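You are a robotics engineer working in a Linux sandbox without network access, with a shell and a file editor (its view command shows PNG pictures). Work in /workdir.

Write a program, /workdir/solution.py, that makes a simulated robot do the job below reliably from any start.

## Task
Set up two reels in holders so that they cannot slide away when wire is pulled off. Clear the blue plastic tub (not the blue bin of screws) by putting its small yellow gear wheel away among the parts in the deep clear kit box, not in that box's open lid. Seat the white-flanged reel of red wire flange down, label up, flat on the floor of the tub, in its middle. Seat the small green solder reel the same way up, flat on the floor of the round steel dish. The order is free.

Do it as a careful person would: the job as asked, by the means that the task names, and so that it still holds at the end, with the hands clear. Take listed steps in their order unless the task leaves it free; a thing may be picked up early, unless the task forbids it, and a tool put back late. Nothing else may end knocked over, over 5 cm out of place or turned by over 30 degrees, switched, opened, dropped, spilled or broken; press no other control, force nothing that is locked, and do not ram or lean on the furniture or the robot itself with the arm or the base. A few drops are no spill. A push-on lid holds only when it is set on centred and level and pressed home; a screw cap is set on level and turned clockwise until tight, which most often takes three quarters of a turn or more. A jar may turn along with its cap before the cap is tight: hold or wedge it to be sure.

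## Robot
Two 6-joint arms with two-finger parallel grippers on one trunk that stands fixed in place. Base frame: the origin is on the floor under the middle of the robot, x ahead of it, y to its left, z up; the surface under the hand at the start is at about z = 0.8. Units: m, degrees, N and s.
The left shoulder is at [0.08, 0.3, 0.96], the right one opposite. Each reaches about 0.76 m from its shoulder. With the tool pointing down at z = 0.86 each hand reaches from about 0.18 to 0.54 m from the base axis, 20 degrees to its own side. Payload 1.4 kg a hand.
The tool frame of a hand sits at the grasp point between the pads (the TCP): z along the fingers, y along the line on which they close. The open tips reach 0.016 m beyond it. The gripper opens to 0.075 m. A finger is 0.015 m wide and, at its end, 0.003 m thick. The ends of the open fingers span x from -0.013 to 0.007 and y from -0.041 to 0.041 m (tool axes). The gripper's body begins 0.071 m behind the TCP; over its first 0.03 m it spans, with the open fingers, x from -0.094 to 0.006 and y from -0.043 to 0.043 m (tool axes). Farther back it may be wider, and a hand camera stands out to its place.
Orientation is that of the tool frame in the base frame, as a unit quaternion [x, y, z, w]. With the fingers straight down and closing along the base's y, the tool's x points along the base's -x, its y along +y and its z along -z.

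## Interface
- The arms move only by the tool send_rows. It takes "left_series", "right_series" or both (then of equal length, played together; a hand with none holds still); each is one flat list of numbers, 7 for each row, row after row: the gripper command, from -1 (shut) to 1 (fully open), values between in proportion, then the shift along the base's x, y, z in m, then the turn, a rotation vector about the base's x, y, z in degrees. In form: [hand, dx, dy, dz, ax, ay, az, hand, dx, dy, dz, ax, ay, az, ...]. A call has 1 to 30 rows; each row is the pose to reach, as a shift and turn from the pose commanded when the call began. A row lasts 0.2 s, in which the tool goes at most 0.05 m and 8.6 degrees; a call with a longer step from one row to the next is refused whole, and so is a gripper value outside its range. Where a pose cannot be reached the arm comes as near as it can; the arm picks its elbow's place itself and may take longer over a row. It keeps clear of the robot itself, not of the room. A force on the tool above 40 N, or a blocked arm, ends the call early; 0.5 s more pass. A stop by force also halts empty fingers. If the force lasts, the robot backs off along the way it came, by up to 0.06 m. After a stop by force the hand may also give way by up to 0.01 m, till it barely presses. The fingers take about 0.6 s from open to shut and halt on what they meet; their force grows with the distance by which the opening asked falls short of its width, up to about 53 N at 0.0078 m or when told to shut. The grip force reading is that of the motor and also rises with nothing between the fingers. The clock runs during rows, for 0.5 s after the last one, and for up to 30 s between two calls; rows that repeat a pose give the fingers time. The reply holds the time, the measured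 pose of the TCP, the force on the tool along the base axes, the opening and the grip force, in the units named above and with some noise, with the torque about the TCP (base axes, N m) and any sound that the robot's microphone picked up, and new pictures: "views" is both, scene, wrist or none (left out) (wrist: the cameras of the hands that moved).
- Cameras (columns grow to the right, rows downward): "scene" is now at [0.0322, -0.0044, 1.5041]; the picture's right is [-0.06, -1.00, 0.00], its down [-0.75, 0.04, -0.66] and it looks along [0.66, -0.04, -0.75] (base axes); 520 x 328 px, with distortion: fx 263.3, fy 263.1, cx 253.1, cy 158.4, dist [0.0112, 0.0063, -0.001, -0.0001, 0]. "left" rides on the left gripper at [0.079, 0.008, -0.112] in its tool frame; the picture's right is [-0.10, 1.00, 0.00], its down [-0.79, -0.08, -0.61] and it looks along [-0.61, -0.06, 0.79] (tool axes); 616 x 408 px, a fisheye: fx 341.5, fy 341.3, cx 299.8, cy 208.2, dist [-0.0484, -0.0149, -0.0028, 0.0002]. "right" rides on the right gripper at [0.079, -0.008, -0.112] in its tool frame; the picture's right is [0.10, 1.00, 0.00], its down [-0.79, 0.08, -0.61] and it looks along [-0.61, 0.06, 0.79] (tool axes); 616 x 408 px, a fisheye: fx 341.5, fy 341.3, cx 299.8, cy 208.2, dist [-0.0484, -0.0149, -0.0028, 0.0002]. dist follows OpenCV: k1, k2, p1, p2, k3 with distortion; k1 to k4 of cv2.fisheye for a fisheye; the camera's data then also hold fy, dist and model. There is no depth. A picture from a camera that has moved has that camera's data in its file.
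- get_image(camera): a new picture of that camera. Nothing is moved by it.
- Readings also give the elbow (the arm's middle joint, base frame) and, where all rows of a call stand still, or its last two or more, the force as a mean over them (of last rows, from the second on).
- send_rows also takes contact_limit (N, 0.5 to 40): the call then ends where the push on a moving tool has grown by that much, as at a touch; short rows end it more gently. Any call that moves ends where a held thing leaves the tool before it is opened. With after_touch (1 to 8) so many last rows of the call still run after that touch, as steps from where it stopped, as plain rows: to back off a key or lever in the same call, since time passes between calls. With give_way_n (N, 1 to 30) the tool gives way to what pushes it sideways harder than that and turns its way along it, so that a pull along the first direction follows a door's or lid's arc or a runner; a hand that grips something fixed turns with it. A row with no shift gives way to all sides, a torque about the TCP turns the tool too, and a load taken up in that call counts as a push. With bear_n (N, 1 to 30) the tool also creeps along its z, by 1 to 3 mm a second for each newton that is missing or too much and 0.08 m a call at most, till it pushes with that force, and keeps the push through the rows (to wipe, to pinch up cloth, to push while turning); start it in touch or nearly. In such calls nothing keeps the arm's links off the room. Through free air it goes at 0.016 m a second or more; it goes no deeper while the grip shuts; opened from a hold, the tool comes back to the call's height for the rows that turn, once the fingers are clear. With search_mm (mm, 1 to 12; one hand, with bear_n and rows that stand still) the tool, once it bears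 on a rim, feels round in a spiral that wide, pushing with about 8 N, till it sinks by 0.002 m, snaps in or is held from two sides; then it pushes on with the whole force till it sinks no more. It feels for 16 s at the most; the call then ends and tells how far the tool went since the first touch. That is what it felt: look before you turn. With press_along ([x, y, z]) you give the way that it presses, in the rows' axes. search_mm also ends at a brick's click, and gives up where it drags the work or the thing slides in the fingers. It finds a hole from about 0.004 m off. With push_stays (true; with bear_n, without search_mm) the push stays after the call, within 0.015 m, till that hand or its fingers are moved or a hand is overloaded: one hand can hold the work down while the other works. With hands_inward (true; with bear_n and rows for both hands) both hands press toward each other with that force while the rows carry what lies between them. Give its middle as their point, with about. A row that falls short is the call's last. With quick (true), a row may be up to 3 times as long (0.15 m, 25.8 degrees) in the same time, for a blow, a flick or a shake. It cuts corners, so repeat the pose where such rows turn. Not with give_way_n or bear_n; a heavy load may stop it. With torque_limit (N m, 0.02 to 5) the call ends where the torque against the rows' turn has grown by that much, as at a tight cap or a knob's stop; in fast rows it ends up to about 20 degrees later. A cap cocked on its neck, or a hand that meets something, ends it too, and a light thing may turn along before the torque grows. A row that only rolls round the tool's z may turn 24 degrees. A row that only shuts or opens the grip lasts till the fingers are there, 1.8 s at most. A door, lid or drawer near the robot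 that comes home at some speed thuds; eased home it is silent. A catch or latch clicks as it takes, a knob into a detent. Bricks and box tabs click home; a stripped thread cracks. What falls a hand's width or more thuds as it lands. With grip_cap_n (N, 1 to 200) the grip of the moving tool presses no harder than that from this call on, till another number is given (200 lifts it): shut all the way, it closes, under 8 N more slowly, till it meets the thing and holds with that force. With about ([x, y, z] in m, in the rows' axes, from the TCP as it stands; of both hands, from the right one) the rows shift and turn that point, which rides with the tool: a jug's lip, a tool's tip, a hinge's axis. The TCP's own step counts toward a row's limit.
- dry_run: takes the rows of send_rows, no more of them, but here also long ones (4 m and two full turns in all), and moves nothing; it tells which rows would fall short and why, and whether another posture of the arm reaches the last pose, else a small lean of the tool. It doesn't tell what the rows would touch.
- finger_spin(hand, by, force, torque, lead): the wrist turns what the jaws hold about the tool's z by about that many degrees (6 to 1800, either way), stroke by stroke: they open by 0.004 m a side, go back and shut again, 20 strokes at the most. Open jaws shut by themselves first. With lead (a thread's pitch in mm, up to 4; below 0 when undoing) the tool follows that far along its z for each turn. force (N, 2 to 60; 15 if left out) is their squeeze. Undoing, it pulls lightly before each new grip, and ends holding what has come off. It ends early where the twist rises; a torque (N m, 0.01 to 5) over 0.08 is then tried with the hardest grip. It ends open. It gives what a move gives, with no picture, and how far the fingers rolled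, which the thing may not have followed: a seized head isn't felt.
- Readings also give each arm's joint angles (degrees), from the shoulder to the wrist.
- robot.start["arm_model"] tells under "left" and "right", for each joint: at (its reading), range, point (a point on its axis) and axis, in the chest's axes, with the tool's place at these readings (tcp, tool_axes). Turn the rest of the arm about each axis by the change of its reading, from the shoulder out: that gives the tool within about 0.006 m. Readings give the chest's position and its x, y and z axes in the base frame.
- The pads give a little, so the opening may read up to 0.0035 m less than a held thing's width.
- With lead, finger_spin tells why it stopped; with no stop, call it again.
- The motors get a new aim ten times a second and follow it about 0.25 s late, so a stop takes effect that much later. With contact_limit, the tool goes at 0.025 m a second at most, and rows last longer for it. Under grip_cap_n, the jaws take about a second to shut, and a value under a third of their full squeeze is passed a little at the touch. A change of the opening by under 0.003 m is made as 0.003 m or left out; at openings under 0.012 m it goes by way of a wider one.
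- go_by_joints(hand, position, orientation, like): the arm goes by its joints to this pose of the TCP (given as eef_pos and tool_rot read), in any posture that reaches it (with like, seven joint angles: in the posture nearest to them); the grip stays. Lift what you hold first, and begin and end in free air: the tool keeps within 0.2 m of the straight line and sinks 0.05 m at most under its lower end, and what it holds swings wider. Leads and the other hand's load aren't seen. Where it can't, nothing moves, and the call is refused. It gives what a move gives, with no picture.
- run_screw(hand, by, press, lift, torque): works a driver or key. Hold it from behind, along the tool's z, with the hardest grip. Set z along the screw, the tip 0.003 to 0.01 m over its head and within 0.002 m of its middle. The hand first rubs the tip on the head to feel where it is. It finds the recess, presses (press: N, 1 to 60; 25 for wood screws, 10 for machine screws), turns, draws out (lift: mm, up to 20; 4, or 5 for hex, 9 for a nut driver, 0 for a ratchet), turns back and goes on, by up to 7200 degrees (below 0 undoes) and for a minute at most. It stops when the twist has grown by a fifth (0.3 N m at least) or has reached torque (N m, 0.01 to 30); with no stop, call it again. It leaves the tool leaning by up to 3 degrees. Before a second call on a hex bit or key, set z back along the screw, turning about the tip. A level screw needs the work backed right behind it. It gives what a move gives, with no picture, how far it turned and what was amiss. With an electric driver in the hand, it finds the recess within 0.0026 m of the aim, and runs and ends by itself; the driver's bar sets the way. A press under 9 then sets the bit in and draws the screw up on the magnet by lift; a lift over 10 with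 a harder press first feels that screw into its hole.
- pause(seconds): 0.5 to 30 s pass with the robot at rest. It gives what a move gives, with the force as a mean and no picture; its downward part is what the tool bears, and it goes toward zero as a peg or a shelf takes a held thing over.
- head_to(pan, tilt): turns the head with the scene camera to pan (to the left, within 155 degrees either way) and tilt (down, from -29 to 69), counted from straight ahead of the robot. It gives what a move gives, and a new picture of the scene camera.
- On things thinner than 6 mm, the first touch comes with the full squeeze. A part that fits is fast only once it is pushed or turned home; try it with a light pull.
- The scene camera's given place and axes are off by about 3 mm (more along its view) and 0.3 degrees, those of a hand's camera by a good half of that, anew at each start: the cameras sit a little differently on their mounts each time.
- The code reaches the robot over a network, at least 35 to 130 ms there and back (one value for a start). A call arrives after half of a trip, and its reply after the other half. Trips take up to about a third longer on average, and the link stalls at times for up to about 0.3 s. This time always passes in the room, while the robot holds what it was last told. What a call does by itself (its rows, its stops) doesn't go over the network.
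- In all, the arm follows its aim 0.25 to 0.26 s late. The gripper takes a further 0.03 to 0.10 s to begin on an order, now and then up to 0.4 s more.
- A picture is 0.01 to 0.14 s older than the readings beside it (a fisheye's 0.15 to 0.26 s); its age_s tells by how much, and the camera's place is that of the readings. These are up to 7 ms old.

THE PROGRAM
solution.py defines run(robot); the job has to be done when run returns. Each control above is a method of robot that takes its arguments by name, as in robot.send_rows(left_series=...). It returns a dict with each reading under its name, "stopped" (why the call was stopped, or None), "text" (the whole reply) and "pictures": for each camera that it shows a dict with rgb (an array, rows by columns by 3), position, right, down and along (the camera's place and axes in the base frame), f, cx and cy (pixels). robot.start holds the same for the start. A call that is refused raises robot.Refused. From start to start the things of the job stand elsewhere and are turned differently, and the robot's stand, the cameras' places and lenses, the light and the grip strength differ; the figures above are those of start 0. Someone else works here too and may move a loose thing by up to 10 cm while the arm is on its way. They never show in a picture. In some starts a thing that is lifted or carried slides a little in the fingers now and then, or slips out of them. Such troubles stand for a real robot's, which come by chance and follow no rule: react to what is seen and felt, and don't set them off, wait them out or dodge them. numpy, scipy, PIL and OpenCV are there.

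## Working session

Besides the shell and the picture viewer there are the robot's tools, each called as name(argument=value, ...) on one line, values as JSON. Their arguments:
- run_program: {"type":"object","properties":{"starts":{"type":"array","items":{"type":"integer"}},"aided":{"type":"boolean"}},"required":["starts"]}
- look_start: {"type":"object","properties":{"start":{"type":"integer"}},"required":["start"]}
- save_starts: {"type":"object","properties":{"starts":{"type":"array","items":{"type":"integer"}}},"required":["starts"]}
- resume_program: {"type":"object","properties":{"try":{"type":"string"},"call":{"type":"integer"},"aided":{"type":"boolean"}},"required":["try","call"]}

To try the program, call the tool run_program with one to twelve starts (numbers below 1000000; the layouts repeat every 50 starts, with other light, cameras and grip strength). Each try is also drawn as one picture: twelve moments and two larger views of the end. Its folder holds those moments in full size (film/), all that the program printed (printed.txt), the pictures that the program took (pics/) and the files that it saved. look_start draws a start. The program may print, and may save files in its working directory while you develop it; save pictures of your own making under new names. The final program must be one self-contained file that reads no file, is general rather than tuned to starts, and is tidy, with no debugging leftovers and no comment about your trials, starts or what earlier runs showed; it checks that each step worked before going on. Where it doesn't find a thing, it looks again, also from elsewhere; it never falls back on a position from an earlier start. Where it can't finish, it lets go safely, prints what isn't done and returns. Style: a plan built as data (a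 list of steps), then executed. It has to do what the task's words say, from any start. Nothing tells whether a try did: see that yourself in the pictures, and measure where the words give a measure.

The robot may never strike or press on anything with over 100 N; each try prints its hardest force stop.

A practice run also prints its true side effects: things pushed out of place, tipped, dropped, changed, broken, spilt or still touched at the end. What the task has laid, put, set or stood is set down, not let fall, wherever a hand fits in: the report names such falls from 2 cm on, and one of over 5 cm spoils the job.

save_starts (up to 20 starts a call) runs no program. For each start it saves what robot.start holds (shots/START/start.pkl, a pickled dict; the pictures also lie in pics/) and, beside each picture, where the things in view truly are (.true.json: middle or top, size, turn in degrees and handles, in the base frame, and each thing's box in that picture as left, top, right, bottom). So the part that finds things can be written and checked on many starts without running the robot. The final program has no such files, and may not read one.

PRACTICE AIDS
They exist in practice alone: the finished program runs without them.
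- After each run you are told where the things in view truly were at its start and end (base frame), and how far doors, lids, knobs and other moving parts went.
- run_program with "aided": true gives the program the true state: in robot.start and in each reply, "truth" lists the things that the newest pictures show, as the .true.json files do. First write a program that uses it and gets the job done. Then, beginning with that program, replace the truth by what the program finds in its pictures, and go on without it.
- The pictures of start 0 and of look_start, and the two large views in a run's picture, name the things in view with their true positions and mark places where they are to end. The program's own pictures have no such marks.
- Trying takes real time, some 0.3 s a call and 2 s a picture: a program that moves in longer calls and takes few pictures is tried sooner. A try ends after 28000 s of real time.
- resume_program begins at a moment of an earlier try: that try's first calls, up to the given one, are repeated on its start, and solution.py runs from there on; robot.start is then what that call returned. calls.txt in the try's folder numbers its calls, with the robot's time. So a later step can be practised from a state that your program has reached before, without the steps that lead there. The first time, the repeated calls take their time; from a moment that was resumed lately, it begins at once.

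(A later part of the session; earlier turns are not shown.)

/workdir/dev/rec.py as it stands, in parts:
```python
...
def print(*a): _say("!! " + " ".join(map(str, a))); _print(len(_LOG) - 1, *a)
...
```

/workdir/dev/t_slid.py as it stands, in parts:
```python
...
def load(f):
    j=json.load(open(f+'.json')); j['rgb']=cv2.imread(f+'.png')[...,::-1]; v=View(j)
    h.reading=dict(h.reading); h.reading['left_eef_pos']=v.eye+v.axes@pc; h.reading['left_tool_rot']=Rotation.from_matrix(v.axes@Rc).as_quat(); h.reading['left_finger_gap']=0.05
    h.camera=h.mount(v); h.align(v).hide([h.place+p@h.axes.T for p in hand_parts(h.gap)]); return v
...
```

run_program(starts=[2034,2035,2036,2038,2039,2022,2027,2002,2009,2014])

```text
start 2034: the program ran to its end; ended at 206 s after 202 calls; force stops 0; side effects: none; picture: runs/041_start2034/film.png
truly, at the start (base frame, m): gear wheel middle [0.53, -0.03, 0.809], turned -180.0 degrees; deep kit box middle [0.764, -0.035, 0.827], turned 157.0 degrees; wire reel middle [0.434, -0.187, 0.822], turned 34.0 degrees; plastic cell tub middle [0.53, -0.03, 0.818], turned -180.0 degrees; solder reel middle [0.361, 0.271, 0.813], turned 129.0 degrees; dish top [0.455, 0.11, 0.814], turned 90.0 degrees; marker pen middle [0.38, -0.36, 0.809], turned -100.0 degrees; output button middle [0.571, -0.329, 0.829], slid to -0.0 (shut 0.0, open 0.003); supply power button middle [0.59, -0.296, 0.829], slid to -0.0 (shut 0.0, open 0.003); steel parts dish middle [0.455, 0.11, 0.815], turned 90.0 degrees; bench power supply middle [0.611, -0.37, 0.864], turned -120.0 degrees; masking tape middle [0.45, -0.52, 0.812], turned -180.0 degrees; cross screwdriver middle [0.608, 0.435, 0.815], turned -87.0 degrees; hex key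 middle [0.657, 0.505, 0.802], turned -100.0 degrees; wire offcut middle [0.501, -0.642, 0.802], turned -150.0 degrees; propeller nut middle [0.751, 0.19, 0.879], turned -180.0 degrees
truly, at the end (base frame, m): gear wheel middle [0.724, -0.047, 0.843], turned -171.0 degrees; deep kit box middle [0.764, -0.034, 0.827], turned 157.0 degrees; wire reel middle [0.53, -0.023, 0.826], turned 53.0 degrees; plastic cell tub middle [0.532, -0.023, 0.818], turned 180.0 degrees; solder reel middle [0.454, 0.11, 0.827], turned 113.0 degrees; dish top [0.455, 0.11, 0.814], turned 90.0 degrees; marker pen middle [0.38, -0.36, 0.809], turned -100.0 degrees; masking tape middle [0.45, -0.52, 0.812], turned -180.0 degrees; voltage knob middle [0.533, -0.377, 0.884], turned to 0.0 degrees (shut 0.0, open 270.0); wire offcut middle [0.432, -0.665, 0.802], turned -80.0 degrees; output button middle [0.571, -0.329, 0.829], slid to -0.0 (shut 0.0, open 0.003); bench power supply middle [0.611, -0.37, 0.864], turned -120.0 degrees; cross screwdriver middle [0.608, 0.435, 0.815], turned -87.0 degrees; supply power button middle [0.59, -0.296, 0.829], slid to -0.0 (shut 0.0, open 0.003); steel parts dish middle [0.455, 0.11, 0.815], turned 90.0 degrees; hex key middle [0.657, 0.505, 0.802], turned -100.0 degrees
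truly, parts that move: output button slides from 0 (shut) to 3 (open) mm: -0 at the start, -0 to -0 on the way, -0 at the end; supply power button slides from 0 (shut) to 3 (open) mm: -0 at the start, -0 to -0 on the way, -0 at the end; deep kit box catch turns from 0 (shut) to 90 (open) degrees: 90 at the start, 90 to 90 on the way, 90 at the end; voltage knob turns from 0 (shut) to 270 (open) degrees: 0 at the start, 0 to 0 on the way, 0 at the end; deep kit box catch turns from 0 (shut) to 90 (open) degrees: 90 at the start, 90 to 90 on the way, 90 at the end; deep kit box catch turns from 0 (shut) to 90 (open) degrees: 90 at the start, 90 to 90 on the way, 90 at the end; thumb stick turns from -25 (shut) to 25 (open) degrees: -0 at the start, -0 to -0 on the way, -0 at the end; servo horn turns from -90 (shut) to 90 (open) degrees: -0 at the start, -0 to -0 on the way, 0 at the end
all done

start 2035: the program ran to its end; ended at 213 s after 213 calls; force stops 0; side effects: none; picture: runs/041_start2035/film.png
truly, at the start (base frame, m): gear wheel middle [0.53, -0.13, 0.809], turned -180.0 degrees; deep kit box middle [0.764, -0.135, 0.827], turned 157.0 degrees; wire reel middle [0.422, -0.305, 0.822], turned 51.0 degrees; plastic cell tub middle [0.53, -0.13, 0.818], turned -180.0 degrees; solder reel middle [0.387, 0.239, 0.813], turned -143.0 degrees; dish top [0.463, 0.018, 0.814], turned -11.0 degrees; marker pen middle [0.38, -0.46, 0.809], turned -100.0 degrees; supply power button middle [0.59, -0.396, 0.829], slid to -0.0 (shut 0.0, open 0.003); output button middle [0.571, -0.429, 0.829], slid to -0.0 (shut 0.0, open 0.003); voltage knob middle [0.533, -0.477, 0.884], turned to 0.0 degrees (shut 0.0, open 270.0); cross screwdriver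 middle [0.608, 0.335, 0.815], turned -87.0 degrees; hex key middle [0.657, 0.405, 0.802], turned -100.0 degrees; bench power supply middle [0.611, -0.47, 0.864], turned -120.0 degrees; steel parts dish middle [0.463, 0.018, 0.815], turned -11.0 degrees; deep kit box catch middle [0.651, -0.134, 0.854], turned to 90.0 degrees (shut 0.0, open 90.0); servo plug middle [0.666, -0.138, 0.857], turned 167.0 degrees
truly, at the end (base frame, m): gear wheel middle [0.725, -0.145, 0.843], turned -167.0 degrees; deep kit box middle [0.764, -0.135, 0.827], turned 157.0 degrees; wire reel middle [0.526, -0.126, 0.826], turned 78.0 degrees; plastic cell tub middle [0.529, -0.124, 0.818], turned 180.0 degrees; solder reel middle [0.464, 0.017, 0.827], turned -168.0 degrees; dish top [0.463, 0.018, 0.814], turned -10.0 degrees; marker pen middle [0.38, -0.46, 0.809], turned -100.0 degrees; voltage knob middle [0.533, -0.477, 0.884], turned to 0.0 degrees (shut 0.0, open 270.0); masking tape middle [0.45, -0.62, 0.812], turned -180.0 degrees; output button middle [0.571, -0.429, 0.829], slid to -0.0 (shut 0.0, open 0.003); supply power button middle [0.59, -0.396, 0.829], slid to -0.0 (shut 0.0, open 0.003); bench power supply middle [0.611, -0.47, 0.864], turned -120.0 degrees; cross screwdriver middle [0.608, 0.335, 0.815], turned -87.0 degrees; wire offcut middle [0.432, -0.765, 0.802], turned -80.0 degrees; hex key middle [0.657, 0.405, 0.802], turned -100.0 degrees
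truly, parts that move: supply power button slides from 0 (shut) to 3 (open) mm: -0 at the start, -0 to -0 on the way, -0 at the end; output button slides from 0 (shut) to 3 (open) mm: -0 at the start, -0 to -0 on the way, -0 at the end; voltage knob turns from 0 (shut) to 270 (open) degrees: 0 at the start, 0 to 0 on the way, 0 at the end; deep kit box catch turns from 0 (shut) to 90 (open) degrees: 90 at the start, 90 to 90 on the way, 90 at the end; deep kit box catch turns from 0 (shut) to 90 (open) degrees: 90 at the start, 90 to 90 on the way, 90 at the end; deep kit box catch turns from 0 (shut) to 90 (open) degrees: 90 at the start, 90 to 90 on the way, 90 at the end; thumb stick turns from -25 (shut) to 25 (open) degrees: -0 at the start, -0 to -0 on the way, -0 at the end; servo horn turns from -90 (shut) to 90 (open) degrees: -0 at the start, -0 to -0 on the way, -0 at the end
all done

start 2036: the program ran to its end; ended at 220 s after 206 calls; force stops 0; side effects: none; picture: runs/041_start2036/film.png
truly, at the start (base frame, m): gear wheel middle [0.43, -0.13, 0.809], turned -180.0 degrees; deep kit box middle [0.664, -0.135, 0.827], turned 157.0 degrees; wire reel middle [0.417, -0.277, 0.822], turned 128.0 degrees; plastic cell tub middle [0.43, -0.13, 0.818], turned -180.0 degrees; solder reel middle [0.405, 0.246, 0.813], turned -175.0 degrees; dish top [0.305, 0.041, 0.814], turned -75.0 degrees; cross screwdriver middle [0.508, 0.335, 0.815], turned -87.0 degrees; output button middle [0.471, -0.429, 0.829], slid to -0.0 (shut 0.0, open 0.003); voltage knob middle [0.433, -0.477, 0.884], turned to 0.0 degrees (shut 0.0, open 270.0); hex key middle [0.557, 0.405, 0.802], turned -100.0 degrees; marker pen middle [0.28, -0.46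, 0.809], turned -100.0 degrees; bench power supply middle [0.511, -0.47, 0.864], turned -120.0 degrees; deep kit box catch middle [0.551, -0.134, 0.854], turned to 90.0 degrees (shut 0.0, open 90.0); servo plug middle [0.566, -0.138, 0.857], turned 167.0 degrees; servo lead middle [0.613, -0.186, 0.863]; glass fuse middle [0.546, 0.5, 0.802], turned -90.0 degrees
truly, at the end (base frame, m): gear wheel middle [0.621, -0.148, 0.843], turned -167.0 degrees; deep kit box middle [0.664, -0.135, 0.827], turned 157.0 degrees; wire reel middle [0.429, -0.125, 0.826], turned 148.0 degrees; plastic cell tub middle [0.43, -0.124, 0.818], turned 180.0 degrees; solder reel middle [0.306, 0.041, 0.827], turned 156.0 degrees; dish top [0.305, 0.041, 0.814], turned -75.0 degrees; marker pen middle [0.28, -0.46, 0.809], turned -100.0 degrees; voltage knob middle [0.433, -0.477, 0.884], turned to 0.0 degrees (shut 0.0, open 270.0); output button middle [0.471, -0.429, 0.829], slid to -0.0 (shut 0.0, open 0.003); masking tape middle [0.35, -0.62, 0.812], turned -180.0 degrees; supply power button middle [0.49, -0.396, 0.829], slid to -0.0 (shut 0.0, open 0.003); bench power supply middle [0.511, -0.47, 0.864], turned -120.0 degrees; cross screwdriver middle [0.508, 0.335, 0.815], turned -87.0 degrees; hex key middle [0.557, 0.405, 0.802], turned -100.0 degrees; wire offcut middle [0.332, -0.765, 0.802], turned -80.0 degrees; wire offcut middle [0.401, -0.742, 0.802], turned -150.0 degrees
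truly, parts that move: output button slides from 0 (shut) to 3 (open) mm: -0 at the start, -0 to -0 on the way, -0 at the end; voltage knob turns from 0 (shut) to 270 (open) degrees: 0 at the start, 0 to 0 on the way, 0 at the end; deep kit box catch turns from 0 (shut) to 90 (open) degrees: 90 at the start, 90 to 90 on the way, 90 at the end; servo horn turns from -90 (shut) to 90 (open) degrees: -0 at the start, -0 to -0 on the way, -0 at the end; deep kit box catch turns from 0 (shut) to 90 (open) degrees: 90 at the start, 90 to 90 on the way, 90 at the end; deep kit box catch turns from 0 (shut) to 90 (open) degrees: 90 at the start, 90 to 90 on the way, 90 at the end; thumb stick turns from -25 (shut) to 25 (open) degrees: -0 at the start, -0 to -0 on the way, -0 at the end; pitch stick turns from -28 (shut) to 28 (open) degrees: 0 at the start, 0 to 0 on the way, 0 at the end
all done

start 2038: the program ran to its end; ended at 214 s after 205 calls; force stops 0; side effects: none; picture: runs/041_start2038/film.png
truly, at the start (base frame, m): gear wheel middle [0.53, -0.03, 0.809], turned -180.0 degrees; deep kit box middle [0.764, -0.035, 0.827], turned 157.0 degrees; wire reel middle [0.38, -0.222, 0.822], turned 68.0 degrees; plastic cell tub middle [0.53, -0.03, 0.818], turned -180.0 degrees; solder reel middle [0.359, 0.216, 0.813], turned 101.0 degrees; dish top [0.551, 0.207, 0.814], turned 21.0 degrees; marker pen middle [0.38, -0.36, 0.809], turned -100.0 degrees; output button middle [0.571, -0.329, 0.829], slid to -0.0 (shut 0.0, open 0.003); steel parts dish middle [0.551, 0.207, 0.815], turned 21.0 degrees; supply power button middle [0.59, -0.296, 0.829], slid to -0.0 (shut 0.0, open 0.003); bench power supply middle [0.611, -0.37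, 0.864], turned -120.0 degrees; masking tape middle [0.45, -0.52, 0.812], turned -180.0 degrees; cross screwdriver middle [0.608, 0.435, 0.815], turned -87.0 degrees; hex key middle [0.657, 0.505, 0.802], turned -100.0 degrees; wire offcut middle [0.501, -0.642, 0.802], turned -150.0 degrees; deep kit box catch middle [0.651, -0.034, 0.854], turned to 90.0 degrees (shut 0.0, open 90.0)
truly, at the end (base frame, m): gear wheel middle [0.726, -0.045, 0.843], turned 172.0 degrees; deep kit box middle [0.764, -0.035, 0.827], turned 157.0 degrees; wire reel middle [0.53, -0.024, 0.826], turned 90.0 degrees; plastic cell tub middle [0.53, -0.024, 0.818], turned 180.0 degrees; solder reel middle [0.552, 0.209, 0.827], turned 96.0 degrees; dish top [0.551, 0.207, 0.814], turned 21.0 degrees; marker pen middle [0.38, -0.36, 0.809], turned -100.0 degrees; masking tape middle [0.45, -0.52, 0.812], turned -180.0 degrees; voltage knob middle [0.533, -0.377, 0.884], turned to 0.0 degrees (shut 0.0, open 270.0); wire offcut middle [0.432, -0.665, 0.802], turned -80.0 degrees; output button middle [0.571, -0.329, 0.829], slid to -0.0 (shut 0.0, open 0.003); bench power supply middle [0.611, -0.37, 0.864], turned -120.0 degrees; supply power button middle [0.59, -0.296, 0.829], slid to -0.0 (shut 0.0, open 0.003); cross screwdriver middle [0.608, 0.435, 0.815], turned -87.0 degrees; steel parts dish middle [0.551, 0.207, 0.815], turned 21.0 degrees; hex key middle [0.657, 0.505, 0.802], turned -100.0 degrees
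truly, parts that move: output button slides from 0 (shut) to 3 (open) mm: -0 at the start, -0 to -0 on the way, -0 at the end; supply power button slides from 0 (shut) to 3 (open) mm: -0 at the start, -0 to -0 on the way, -0 at the end; deep kit box catch turns from 0 (shut) to 90 (open) degrees: 90 at the start, 90 to 90 on the way, 90 at the end; voltage knob turns from 0 (shut) to 270 (open) degrees: 0 at the start, 0 to 0 on the way, 0 at the end; deep kit box catch turns from 0 (shut) to 90 (open) degrees: 90 at the start, 90 to 90 on the way, 90 at the end; deep kit box catch turns from 0 (shut) to 90 (open) degrees: 90 at the start, 90 to 90 on the way, 90 at the end; thumb stick turns from -25 (shut) to 25 (open) degrees: -0 at the start, -0 to -0 on the way, -0 at the end; servo horn turns from -90 (shut) to 90 (open) degrees: -0 at the start, -0 to -0 on the way, -0 at the end
all done

start 2039: the program ran to its end; ended at 205 s after 205 calls; force stops 0; side effects: none; picture: runs/041_start2039/film.png
truly, at the start (base frame, m): gear wheel middle [0.48, -0.13, 0.809], turned -180.0 degrees; deep kit box middle [0.714, -0.135, 0.827], turned 157.0 degrees; wire reel middle [0.309, -0.215, 0.822], turned 107.0 degrees; plastic cell tub middle [0.48, -0.13, 0.818], turned -180.0 degrees; solder reel middle [0.409, 0.196, 0.813], turned -17.0 degrees; dish top [0.467, 0.027, 0.814], turned -137.0 degrees; cross screwdriver middle [0.558, 0.335, 0.815], turned -87.0 degrees; supply power button middle [0.54, -0.396, 0.829], slid to -0.0 (shut 0.0, open 0.003); marker pen middle [0.33, -0.46, 0.809], turned -100.0 degrees; voltage knob middle [0.483, -0.477, 0.884], turned to 0.0 degrees (shut 0.0, open 270.0); hex key middle [0.607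, 0.405, 0.802], turned -100.0 degrees; bench power supply middle [0.561, -0.47, 0.864], turned -120.0 degrees; deep kit box catch middle [0.601, -0.134, 0.854], turned to 90.0 degrees (shut 0.0, open 90.0); servo plug middle [0.616, -0.138, 0.857], turned 167.0 degrees; servo lead middle [0.663, -0.186, 0.863]; steel parts dish middle [0.467, 0.027, 0.815], turned -137.0 degrees
truly, at the end (base frame, m): gear wheel middle [0.67, -0.146, 0.843], turned -157.0 degrees; deep kit box middle [0.714, -0.135, 0.827], turned 157.0 degrees; wire reel middle [0.478, -0.129, 0.826], turned 120.0 degrees; plastic cell tub middle [0.48, -0.127, 0.818], turned 180.0 degrees; solder reel middle [0.467, 0.025, 0.827], turned -34.0 degrees; dish top [0.467, 0.027, 0.814], turned -137.0 degrees; marker pen middle [0.33, -0.46, 0.809], turned -100.0 degrees; voltage knob middle [0.483, -0.477, 0.884], turned to 0.0 degrees (shut 0.0, open 270.0); masking tape middle [0.4, -0.62, 0.812], turned -180.0 degrees; output button middle [0.521, -0.429, 0.829], slid to -0.0 (shut 0.0, open 0.003); supply power button middle [0.54, -0.396, 0.829], slid to -0.0 (shut 0.0, open 0.003); bench power supply middle [0.561, -0.47, 0.864], turned -120.0 degrees; cross screwdriver middle [0.558, 0.335, 0.815], turned -87.0 degrees; hex key middle [0.607, 0.405, 0.802], turned -100.0 degrees; wire offcut middle [0.382, -0.765, 0.802], turned -80.0 degrees; wire offcut middle [0.451, -0.742, 0.802], turned -150.0 degrees
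truly, parts that move: supply power button slides from 0 (shut) to 3 (open) mm: -0 at the start, -0 to -0 on the way, -0 at the end; voltage knob turns from 0 (shut) to 270 (open) degrees: 0 at the start, 0 to 0 on the way, 0 at the end; deep kit box catch turns from 0 (shut) to 90 (open) degrees: 90 at the start, 90 to 90 on the way, 90 at the end; servo horn turns from -90 (shut) to 90 (open) degrees: -0 at the start, -0 to -0 on the way, -0 at the end; deep kit box catch turns from 0 (shut) to 90 (open) degrees: 90 at the start, 90 to 90 on the way, 90 at the end; deep kit box catch turns from 0 (shut) to 90 (open) degrees: 90 at the start, 90 to 90 on the way, 90 at the end; thumb stick turns from -25 (shut) to 25 (open) degrees: -0 at the start, -0 to -0 on the way, -0 at the end; output button slides from 0 (shut) to 3 (open) mm: -0 at the start, -0 to -0 on the way, -0 at the end
all done

start 2022: the program ran to its end; ended at 215 s after 205 calls; force stops 0; side effects: none; picture: runs/041_start2022/film.png
truly, at the start (base frame, m): gear wheel middle [0.53, -0.13, 0.809], turned -180.0 degrees; deep kit box middle [0.764, -0.135, 0.827], turned 157.0 degrees; wire reel middle [0.441, -0.295, 0.822], turned -1.0 degrees; plastic cell tub middle [0.53, -0.13, 0.818], turned -180.0 degrees; solder reel middle [0.43, 0.172, 0.813], turned 128.0 degrees; dish top [0.489, 0.027, 0.814], turned 73.0 degrees; marker pen middle [0.38, -0.46, 0.809], turned -100.0 degrees; supply power button middle [0.59, -0.396, 0.829], slid to -0.0 (shut 0.0, open 0.003); output button middle [0.571, -0.429, 0.829], slid to -0.0 (shut 0.0, open 0.003); cross screwdriver middle [0.608, 0.335, 0.815], turned -87.0 degrees; voltage knob middle [0.533, -0.477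, 0.884], turned to 0.0 degrees (shut 0.0, open 270.0); hex key middle [0.657, 0.405, 0.802], turned -100.0 degrees; bench power supply middle [0.611, -0.47, 0.864], turned -120.0 degrees; steel parts dish middle [0.489, 0.027, 0.815], turned 73.0 degrees; deep kit box catch middle [0.651, -0.134, 0.854], turned to 90.0 degrees (shut 0.0, open 90.0); servo plug middle [0.666, -0.138, 0.857], turned 167.0 degrees
truly, at the end (base frame, m): gear wheel middle [0.731, -0.147, 0.843], turned -172.0 degrees; deep kit box middle [0.764, -0.135, 0.827], turned 157.0 degrees; wire reel middle [0.532, -0.125, 0.826], turned 31.0 degrees; plastic cell tub middle [0.533, -0.124, 0.818], turned 180.0 degrees; solder reel middle [0.49, 0.027, 0.827], turned 129.0 degrees; dish top [0.489, 0.027, 0.814], turned 73.0 degrees; marker pen middle [0.38, -0.46, 0.809], turned -100.0 degrees; voltage knob middle [0.533, -0.477, 0.884], turned to 0.0 degrees (shut 0.0, open 270.0); masking tape middle [0.45, -0.62, 0.812], turned -180.0 degrees; output button middle [0.571, -0.429, 0.829], slid to -0.0 (shut 0.0, open 0.003); supply power button middle [0.59, -0.396, 0.829], slid to -0.0 (shut 0.0, open 0.003); bench power supply middle [0.611, -0.47, 0.864], turned -120.0 degrees; cross screwdriver middle [0.608, 0.335, 0.815], turned -87.0 degrees; hex key middle [0.657, 0.405, 0.802], turned -100.0 degrees; wire offcut middle [0.432, -0.765, 0.802], turned -80.0 degrees
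truly, parts that move: supply power button slides from 0 (shut) to 3 (open) mm: -0 at the start, -0 to -0 on the way, -0 at the end; output button slides from 0 (shut) to 3 (open) mm: -0 at the start, -0 to -0 on the way, -0 at the end; voltage knob turns from 0 (shut) to 270 (open) degrees: 0 at the start, 0 to 0 on the way, 0 at the end; deep kit box catch turns from 0 (shut) to 90 (open) degrees: 90 at the start, 90 to 90 on the way, 90 at the end; deep kit box catch turns from 0 (shut) to 90 (open) degrees: 90 at the start, 90 to 90 on the way, 90 at the end; deep kit box catch turns from 0 (shut) to 90 (open) degrees: 90 at the start, 90 to 90 on the way, 90 at the end; thumb stick turns from -25 (shut) to 25 (open) degrees: -0 at the start, -0 to -0 on the way, -0 at the end; servo horn turns from -90 (shut) to 90 (open) degrees: -0 at the start, -0 to -0 on the way, -0 at the end
all done

start 2027: the program ran to its end; ended at 381 s after 319 calls; force stops 0; side effects: none; picture: runs/041_start2027/film.png
truly, at the start (base frame, m): gear wheel middle [0.58, -0.18, 0.809], turned -180.0 degrees; deep kit box middle [0.814, -0.185, 0.827], turned 157.0 degrees; wire reel middle [0.403, -0.354, 0.822], turned -70.0 degrees; plastic cell tub middle [0.58, -0.18, 0.818], turned -180.0 degrees; solder reel middle [0.577, 0.23, 0.813], turned -171.0 degrees; dish top [0.534, -0.025, 0.814], turned 179.0 degrees; marker pen middle [0.43, -0.51, 0.809], turned -100.0 degrees; cross screwdriver middle [0.658, 0.285, 0.815], turned -87.0 degrees; supply power button middle [0.64, -0.446, 0.829], slid to -0.0 (shut 0.0, open 0.003); output button middle [0.621, -0.479, 0.829], slid to -0.0 (shut 0.0, open 0.003); voltage knob middle [0.583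, -0.527, 0.884], turned to 0.0 degrees (shut 0.0, open 270.0); hex key middle [0.707, 0.355, 0.802], turned -100.0 degrees; steel parts dish middle [0.534, -0.025, 0.815], turned 179.0 degrees; deep kit box catch middle [0.701, -0.184, 0.854], turned to 90.0 degrees (shut 0.0, open 90.0); servo plug middle [0.716, -0.188, 0.857], turned 167.0 degrees; bench power supply middle [0.661, -0.52, 0.864], turned -120.0 degrees
truly, at the end (base frame, m): gear wheel middle [0.779, -0.195, 0.843], turned 145.0 degrees; deep kit box middle [0.814, -0.185, 0.827], turned 157.0 degrees; wire reel middle [0.591, -0.184, 0.826], turned -39.0 degrees; plastic cell tub middle [0.592, -0.183, 0.818], turned -179.0 degrees; solder reel middle [0.538, -0.028, 0.827], turned 171.0 degrees; dish top [0.534, -0.025, 0.814], turned 179.0 degrees; marker pen middle [0.43, -0.51, 0.809], turned -100.0 degrees; voltage knob middle [0.583, -0.527, 0.884], turned to 0.0 degrees (shut 0.0, open 270.0); masking tape middle [0.5, -0.67, 0.812], turned -180.0 degrees; output button middle [0.621, -0.479, 0.829], slid to -0.0 (shut 0.0, open 0.003); supply power button middle [0.64, -0.446, 0.829], slid to -0.0 (shut 0.0, open 0.003); bench power supply middle [0.661, -0.52, 0.864], turned -120.0 degrees
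truly, parts that move: supply power button slides from 0 (shut) to 3 (open) mm: -0 at the start, -0 to -0 on the way, -0 at the end; output button slides from 0 (shut) to 3 (open) mm: -0 at the start, -0 to -0 on the way, -0 at the end; voltage knob turns from 0 (shut) to 270 (open) degrees: 0 at the start, 0 to 0 on the way, 0 at the end; deep kit box catch turns from 0 (shut) to 90 (open) degrees: 90 at the start, 90 to 90 on the way, 90 at the end; deep kit box catch turns from 0 (shut) to 90 (open) degrees: 90 at the start, 90 to 90 on the way, 90 at the end; deep kit box catch turns from 0 (shut) to 90 (open) degrees: 90 at the start, 90 to 90 on the way, 90 at the end; thumb stick turns from -25 (shut) to 25 (open) degrees: -0 at the start, -0 to -0 on the way, -0 at the end; servo horn turns from -90 (shut) to 90 (open) degrees: -0 at the start, -0 to -0 on the way, -0 at the end
gear wheel in the kit box, try 1: the gear wheel doesn't go down into the kit box
all done

start 2002: the program ran to its end; ended at 228 s after 221 calls; force stops 0; side effects: none; picture: runs/041_start2002/film.png
truly, at the start (base frame, m): gear wheel middle [0.53, -0.08, 0.809], turned -180.0 degrees; deep kit box middle [0.764, -0.085, 0.827], turned 157.0 degrees; wire reel middle [0.369, -0.198, 0.822], turned -63.0 degrees; plastic cell tub middle [0.53, -0.08, 0.818], turned -180.0 degrees; solder reel middle [0.439, 0.279, 0.813], turned -74.0 degrees; dish top [0.509, 0.078, 0.814], turned 131.0 degrees; marker pen middle [0.38, -0.41, 0.809], turned -100.0 degrees; voltage knob middle [0.533, -0.427, 0.884], turned to 0.0 degrees (shut 0.0, open 270.0); output button middle [0.571, -0.379, 0.829], slid to -0.0 (shut 0.0, open 0.003); supply power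 button middle [0.59, -0.346, 0.829], slid to -0.0 (shut 0.0, open 0.003); cross screwdriver middle [0.608, 0.385, 0.815], turned -87.0 degrees; bench power supply middle [0.611, -0.42, 0.864], turned -120.0 degrees; steel parts dish middle [0.509, 0.078, 0.815], turned 131.0 degrees; masking tape middle [0.45, -0.57, 0.812], turned -180.0 degrees; hex key middle [0.657, 0.455, 0.802], turned -100.0 degrees; deep kit box catch middle [0.651, -0.084, 0.854], turned to 90.0 degrees (shut 0.0, open 90.0)
truly, at the end (base frame, m): gear wheel middle [0.728, -0.096, 0.843], turned -168.0 degrees; deep kit box middle [0.764, -0.085, 0.827], turned 157.0 degrees; wire reel middle [0.532, -0.074, 0.826], turned -52.0 degrees; plastic cell tub middle [0.532, -0.074, 0.818], turned 180.0 degrees; solder reel middle [0.509, 0.079, 0.827], turned -92.0 degrees; dish top [0.509, 0.078, 0.814], turned 131.0 degrees; marker pen middle [0.38, -0.41, 0.809], turned -100.0 degrees; voltage knob middle [0.533, -0.427, 0.884], turned to 0.0 degrees (shut 0.0, open 270.0); masking tape middle [0.45, -0.57, 0.812], turned -180.0 degrees; output button middle [0.571, -0.379, 0.829], slid to -0.0 (shut 0.0, open 0.003); bench power supply middle [0.611, -0.42, 0.864], turned -120.0 degrees; supply power button middle [0.59, -0.346, 0.829], slid to -0.0 (shut 0.0, open 0.003); cross screwdriver middle [0.608, 0.385, 0.815], turned -87.0 degrees; wire offcut middle [0.432, -0.715, 0.802], turned -80.0 degrees; hex key middle [0.657, 0.455, 0.802], turned -100.0 degrees
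truly, parts that move: voltage knob turns from 0 (shut) to 270 (open) degrees: 0 at the start, 0 to 0 on the way, 0 at the end; output button slides from 0 (shut) to 3 (open) mm: -0 at the start, -0 to -0 on the way, -0 at the end; supply power button slides from 0 (shut) to 3 (open) mm: -0 at the start, -0 to -0 on the way, -0 at the end; deep kit box catch turns from 0 (shut) to 90 (open) degrees: 90 at the start, 90 to 90 on the way, 90 at the end; deep kit box catch turns from 0 (shut) to 90 (open) degrees: 90 at the start, 90 to 90 on the way, 90 at the end; deep kit box catch turns from 0 (shut) to 90 (open) degrees: 90 at the start, 90 to 90 on the way, 90 at the end; thumb stick turns from -25 (shut) to 25 (open) degrees: -0 at the start, -0 to -0 on the way, -0 at the end; servo horn turns from -90 (shut) to 90 (open) degrees: -0 at the start, -0 to -0 on the way, -0 at the end
all done

start 2009: the program ran to its end; ended at 229 s after 219 calls; force stops 0; side effects: none; picture: runs/041_start2009/film.png
truly, at the start (base frame, m): gear wheel middle [0.53, -0.03, 0.809], turned -180.0 degrees; deep kit box middle [0.764, -0.035, 0.827], turned 157.0 degrees; wire reel middle [0.499, -0.2, 0.822], turned -162.0 degrees; plastic cell tub middle [0.53, -0.03, 0.818], turned -180.0 degrees; solder reel middle [0.541, 0.233, 0.813], turned 139.0 degrees; dish top [0.454, 0.111, 0.814], turned -4.0 degrees; marker pen middle [0.38, -0.36, 0.809], turned -100.0 degrees; output button middle [0.571, -0.329, 0.829], slid to -0.0 (shut 0.0, open 0.003); supply power button middle [0.59, -0.296, 0.829], slid to -0.0 (shut 0.0, open 0.003); steel parts dish middle [0.454, 0.111, 0.815], turned -4.0 degrees; bench power supply middle [0.611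, -0.37, 0.864], turned -120.0 degrees; masking tape middle [0.45, -0.52, 0.812], turned -180.0 degrees; cross screwdriver middle [0.608, 0.435, 0.815], turned -87.0 degrees; hex key middle [0.657, 0.505, 0.802], turned -100.0 degrees; wire offcut middle [0.501, -0.642, 0.802], turned -150.0 degrees; deep kit box catch middle [0.651, -0.034, 0.854], turned to 90.0 degrees (shut 0.0, open 90.0)
truly, at the end (base frame, m): gear wheel middle [0.727, -0.04, 0.843], turned -179.0 degrees; deep kit box middle [0.764, -0.034, 0.827], turned 157.0 degrees; wire reel middle [0.533, -0.029, 0.826], turned -140.0 degrees; plastic cell tub middle [0.533, -0.029, 0.818], turned -180.0 degrees; solder reel middle [0.455, 0.111, 0.827], turned 123.0 degrees; dish top [0.454, 0.111, 0.814], turned -4.0 degrees; marker pen middle [0.38, -0.36, 0.809], turned -100.0 degrees; masking tape middle [0.45, -0.52, 0.812], turned -180.0 degrees; voltage knob middle [0.533, -0.377, 0.884], turned to 0.0 degrees (shut 0.0, open 270.0); wire offcut middle [0.432, -0.665, 0.802], turned -80.0 degrees; output button middle [0.571, -0.329, 0.829], slid to -0.0 (shut 0.0, open 0.003); bench power supply middle [0.611, -0.37, 0.864], turned -120.0 degrees; cross screwdriver middle [0.608, 0.435, 0.815], turned -87.0 degrees; supply power button middle [0.59, -0.296, 0.829], slid to -0.0 (shut 0.0, open 0.003); steel parts dish middle [0.454, 0.111, 0.815], turned -4.0 degrees; hex key middle [0.657, 0.505, 0.802], turned -100.0 degrees
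truly, parts that move: output button slides from 0 (shut) to 3 (open) mm: -0 at the start, -0 to -0 on the way, -0 at the end; supply power button slides from 0 (shut) to 3 (open) mm: -0 at the start, -0 to -0 on the way, -0 at the end; deep kit box catch turns from 0 (shut) to 90 (open) degrees: 90 at the start, 90 to 90 on the way, 90 at the end; voltage knob turns from 0 (shut) to 270 (open) degrees: 0 at the start, 0 to 0 on the way, 0 at the end; deep kit box catch turns from 0 (shut) to 90 (open) degrees: 90 at the start, 90 to 90 on the way, 90 at the end; deep kit box catch turns from 0 (shut) to 90 (open) degrees: 90 at the start, 90 to 90 on the way, 90 at the end; thumb stick turns from -25 (shut) to 25 (open) degrees: -0 at the start, -0 to -0 on the way, -0 at the end; servo horn turns from -90 (shut) to 90 (open) degrees: -0 at the start, -0 to -0 on the way, -0 at the end
all done

start 2014: the program ran to its end; ended at 205 s after 198 calls; force stops 0; side effects: none; picture: runs/041_start2014/film.png
truly, at the start (base frame, m): gear wheel middle [0.48, -0.08, 0.809], turned -180.0 degrees; deep kit box middle [0.714, -0.085, 0.827], turned 157.0 degrees; wire reel middle [0.319, -0.217, 0.822], turned -146.0 degrees; plastic cell tub middle [0.48, -0.08, 0.818], turned -180.0 degrees; solder reel middle [0.331, 0.168, 0.813], turned -146.0 degrees; dish top [0.531, 0.182, 0.814], turned -117.0 degrees; marker pen middle [0.33, -0.41, 0.809], turned -100.0 degrees; voltage knob middle [0.483, -0.427, 0.884], turned to 0.0 degrees (shut 0.0, open 270.0); output button middle [0.521, -0.379, 0.829], slid to -0.0 (shut 0.0, open 0.003); supply power button middle [0.54, -0.346, 0.829], slid to -0.0 (shut 0.0, open 0.003); steel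 parts dish middle [0.531, 0.182, 0.815], turned -117.0 degrees; cross screwdriver middle [0.558, 0.385, 0.815], turned -87.0 degrees; bench power supply middle [0.561, -0.42, 0.864], turned -120.0 degrees; hex key middle [0.607, 0.455, 0.802], turned -100.0 degrees; masking tape middle [0.4, -0.57, 0.812], turned -180.0 degrees; deep kit box catch middle [0.601, -0.084, 0.854], turned to 90.0 degrees (shut 0.0, open 90.0)
truly, at the end (base frame, m): gear wheel middle [0.675, -0.091, 0.843], turned -161.0 degrees; deep kit box middle [0.714, -0.085, 0.827], turned 157.0 degrees; wire reel middle [0.478, -0.074, 0.826], turned -138.0 degrees; plastic cell tub middle [0.479, -0.073, 0.818], turned 180.0 degrees; solder reel middle [0.531, 0.185, 0.827], turned -124.0 degrees; dish top [0.531, 0.182, 0.814], turned -117.0 degrees; marker pen middle [0.33, -0.41, 0.809], turned -100.0 degrees; voltage knob middle [0.483, -0.427, 0.884], turned to 0.0 degrees (shut 0.0, open 270.0); masking tape middle [0.4, -0.57, 0.812], turned -180.0 degrees; output button middle [0.521, -0.379, 0.829], slid to -0.0 (shut 0.0, open 0.003); bench power supply middle [0.561, -0.42, 0.864], turned -120.0 degrees; supply power button middle [0.54, -0.346, 0.829], slid to -0.0 (shut 0.0, open 0.003); cross screwdriver middle [0.558, 0.385, 0.815], turned -87.0 degrees; wire offcut middle [0.382, -0.715, 0.802], turned -80.0 degrees; wire offcut middle [0.451, -0.692, 0.802], turned -150.0 degrees; hex key middle [0.607, 0.455, 0.802], turned -100.0 degrees
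truly, parts that move: voltage knob turns from 0 (shut) to 270 (open) degrees: 0 at the start, 0 to 0 on the way, 0 at the end; output button slides from 0 (shut) to 3 (open) mm: -0 at the start, -0 to -0 on the way, -0 at the end; supply power button slides from 0 (shut) to 3 (open) mm: -0 at the start, -0 to -0 on the way, -0 at the end; deep kit box catch turns from 0 (shut) to 90 (open) degrees: 90 at the start, 90 to 90 on the way, 90 at the end; deep kit box catch turns from 0 (shut) to 90 (open) degrees: 90 at the start, 90 to 90 on the way, 90 at the end; deep kit box catch turns from 0 (shut) to 90 (open) degrees: 90 at the start, 90 to 90 on the way, 90 at the end; thumb stick turns from -25 (shut) to 25 (open) degrees: -0 at the start, -0 to -0 on the way, -0 at the end; servo horn turns from -90 (shut) to 90 (open) degrees: -0 at the start, -0 to -0 on the way, -0 at the end
all done
```

```bash
cd /workdir; ls runs/041_start2027/pics | grep png | sed 's/.png//;s/_right/r/;s/_left/l/;s/_scene/S/' | tr '\n' ' '; echo; python3 - <<'E'
import cv2,numpy as np,glob,json
fs=sorted(glob.glob('runs/041_start2027/pics/*.png')); sc=[i for i,f in enumerate(fs) if 'scene' in f]
sel=fs[sc[2]-5:sc[2]]+fs[sc[3]-4:sc[3]-1]
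ims=[]
for f in sel:
    j=json.load(open(f[:-4]+'.json')); print(f.split('/')[-1],np.round(j['position'],3),np.round(j['along'],2))
    im=cv2.resize(cv2.imread(f)[20:300,130:470],(320,264)); cv2.putText(im,f.split('/')[-1][:5],(4,18),0,0.6,(0,255,255),2); ims.append(im)
cv2.imwrite('tmp/m.png',np.vstack([np.hstack(ims[k:k+4]) for k in range(0,len(ims),4)]))
rows=[[],[]]
for d in sorted(glob.glob('runs/041_*')):
    fs=sorted(glob.glob(d+'/pics/*.png'))
    for r,side in zip(rows,('right','left')):
        im=cv2.resize(cv2.imread([f for f in fs if side in f][-1])[10:250,185:425],(200,200)); cv2.putText(im,d[-4:],(4,194),0,0.6,(0,255,255),2); r.append(im)
cv2.imwrite('tmp/m2.png',np.vstack([np.hstack(r[k:k+5]) for r in rows for k in (0,5)]))
E
```

```text
000l 000r 000S 006S 010r 019r 025r 033r 045r 057r 115S 120r 124r 133r 136r 142r 153r 165r 198r 200S 201S 204r 213r 219r 227r 236r 243r 247r 254r 258r 269r 273S 276l 284l 291l 299l 308l 314l 317l 320l 332l 336S 339r 342r 344r 351l 353l 356S 
019_right.png [ 0.459 -0.195  0.927] [ 0.85  0.13 -0.51]
025_right.png [ 0.459 -0.2    0.925] [ 0.84  0.14 -0.52]
033_right.png [ 0.458 -0.198  0.903] [ 0.85  0.13 -0.51]
045_right.png [ 0.462 -0.198  0.906] [ 0.86  0.13 -0.49]
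057_right.png [ 0.643 -0.275  0.886] [0.82 0.52 0.22]
142_right.png [ 0.478 -0.259  0.892] [ 0.74  0.52 -0.42]
153_right.png [ 0.481 -0.258  0.896] [ 0.75  0.52 -0.41]
165_right.png [ 0.622 -0.203  0.885] [0.97 0.02 0.25]
```

View /workdir/tmp/m.png

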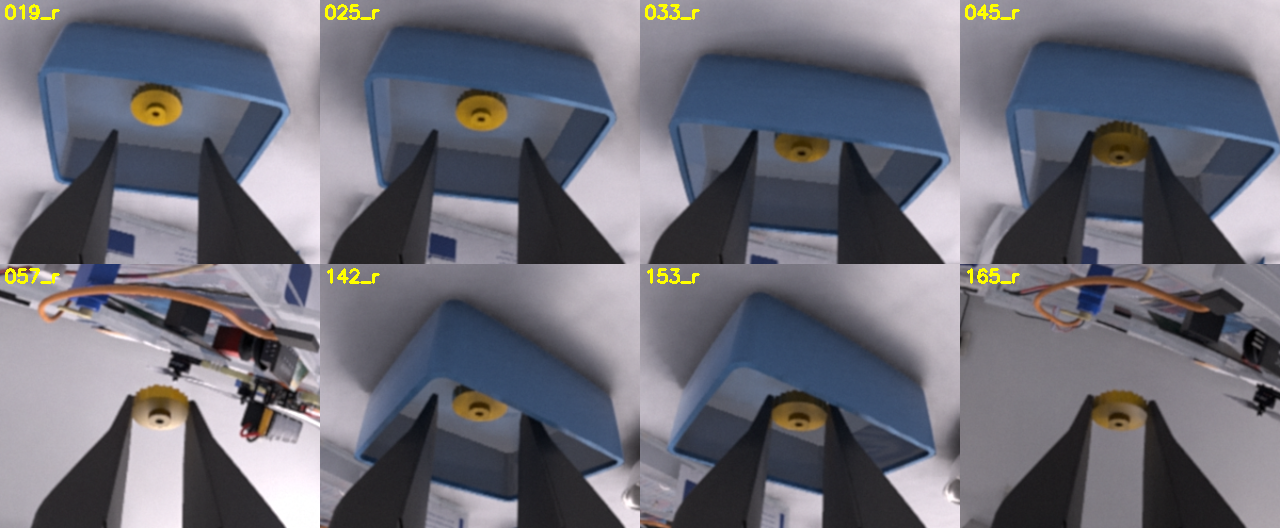

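View /workdir/tmp/m2.png

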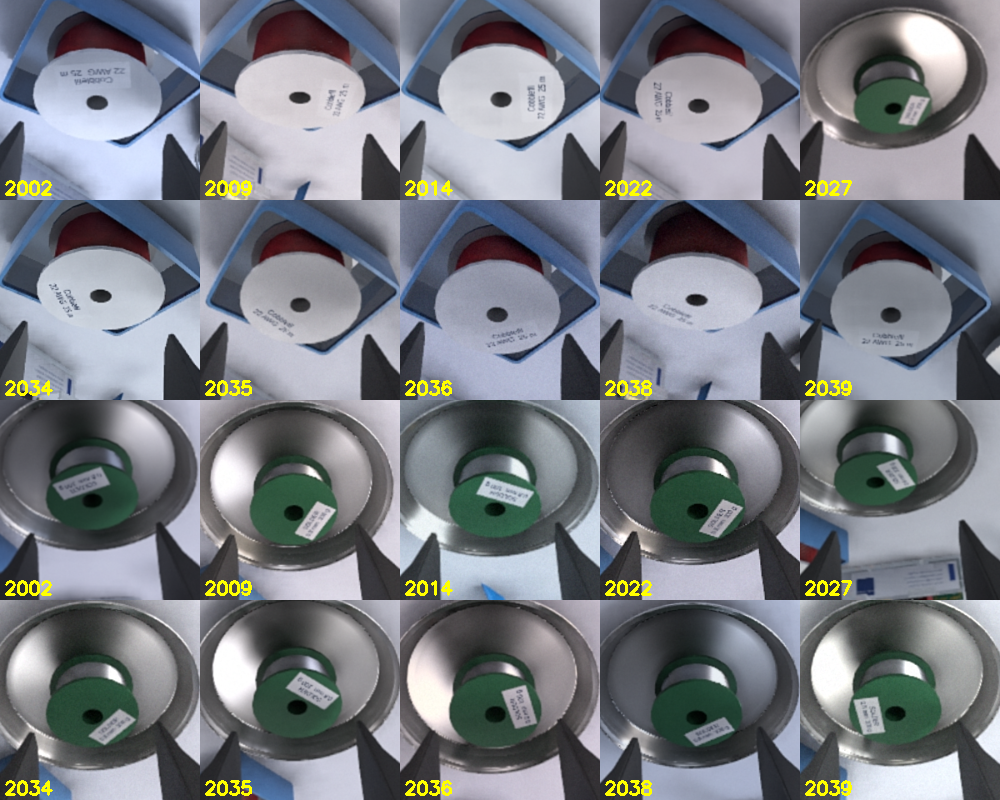

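```bash
cd /workdir && ls -la solution.py && wc -l solution.py && cp solution.py /tmp/sol_check.py && ls tmp/sol_040 && ls runs/041_start2027 && ls runs/041_start2027/pics | tail -30 && cat runs/041_start2027/printed.txt && grep -n "open(\|pickle\|truth\|imwrite\|\.save(" solution.py; python3 -m py_compile solution.py && echo compiled
```

```text
-rw-r--r-- 1 agent agent 81740 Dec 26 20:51 solution.py
1618 solution.py
1_shapes.py
2_vision.py
3_arm.py
4_job.py
calls.txt
film
film.png
pics
printed.txt
solution.py
284_left.json
284_left.png
291_left.json
291_left.png
299_left.json
299_left.png
308_left.json
308_left.png
314_left.json
314_left.png
317_left.json
317_left.png
320_left.json
320_left.png
332_left.json
332_left.png
336_scene.json
336_scene.png
339_right.json
339_right.png
342_right.json
342_right.png
344_right.json
344_right.png
351_left.json
351_left.png
353_left.json
353_left.png
356_scene.json
356_scene.png
gear wheel in the kit box, try 1: the gear wheel doesn't go down into the kit box
all done
compiled
```

View /workdir/runs/041_start2027/pics/269_right.png

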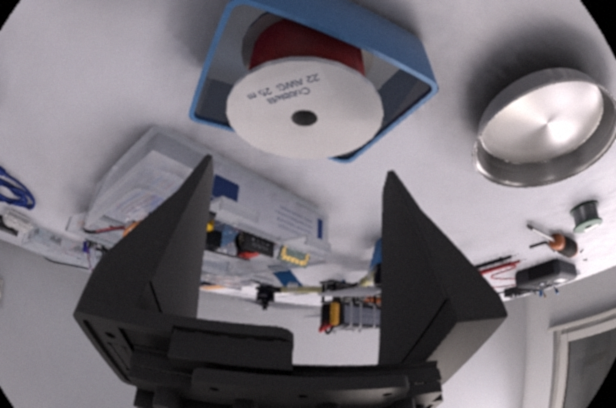

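```bash
cd /workdir && for d in runs/041_*; do cmp solution.py $d/solution.py && echo "$d same: $(tail -1 $d/printed.txt)"; done
```

```text
runs/041_start2002 same: all done
runs/041_start2009 same: all done
runs/041_start2014 same: all done
runs/041_start2022 same: all done
runs/041_start2027 same: all done
runs/041_start2034 same: all done
runs/041_start2035 same: all done
runs/041_start2036 same: all done
runs/041_start2038 same: all done
runs/041_start2039 same: all done
```

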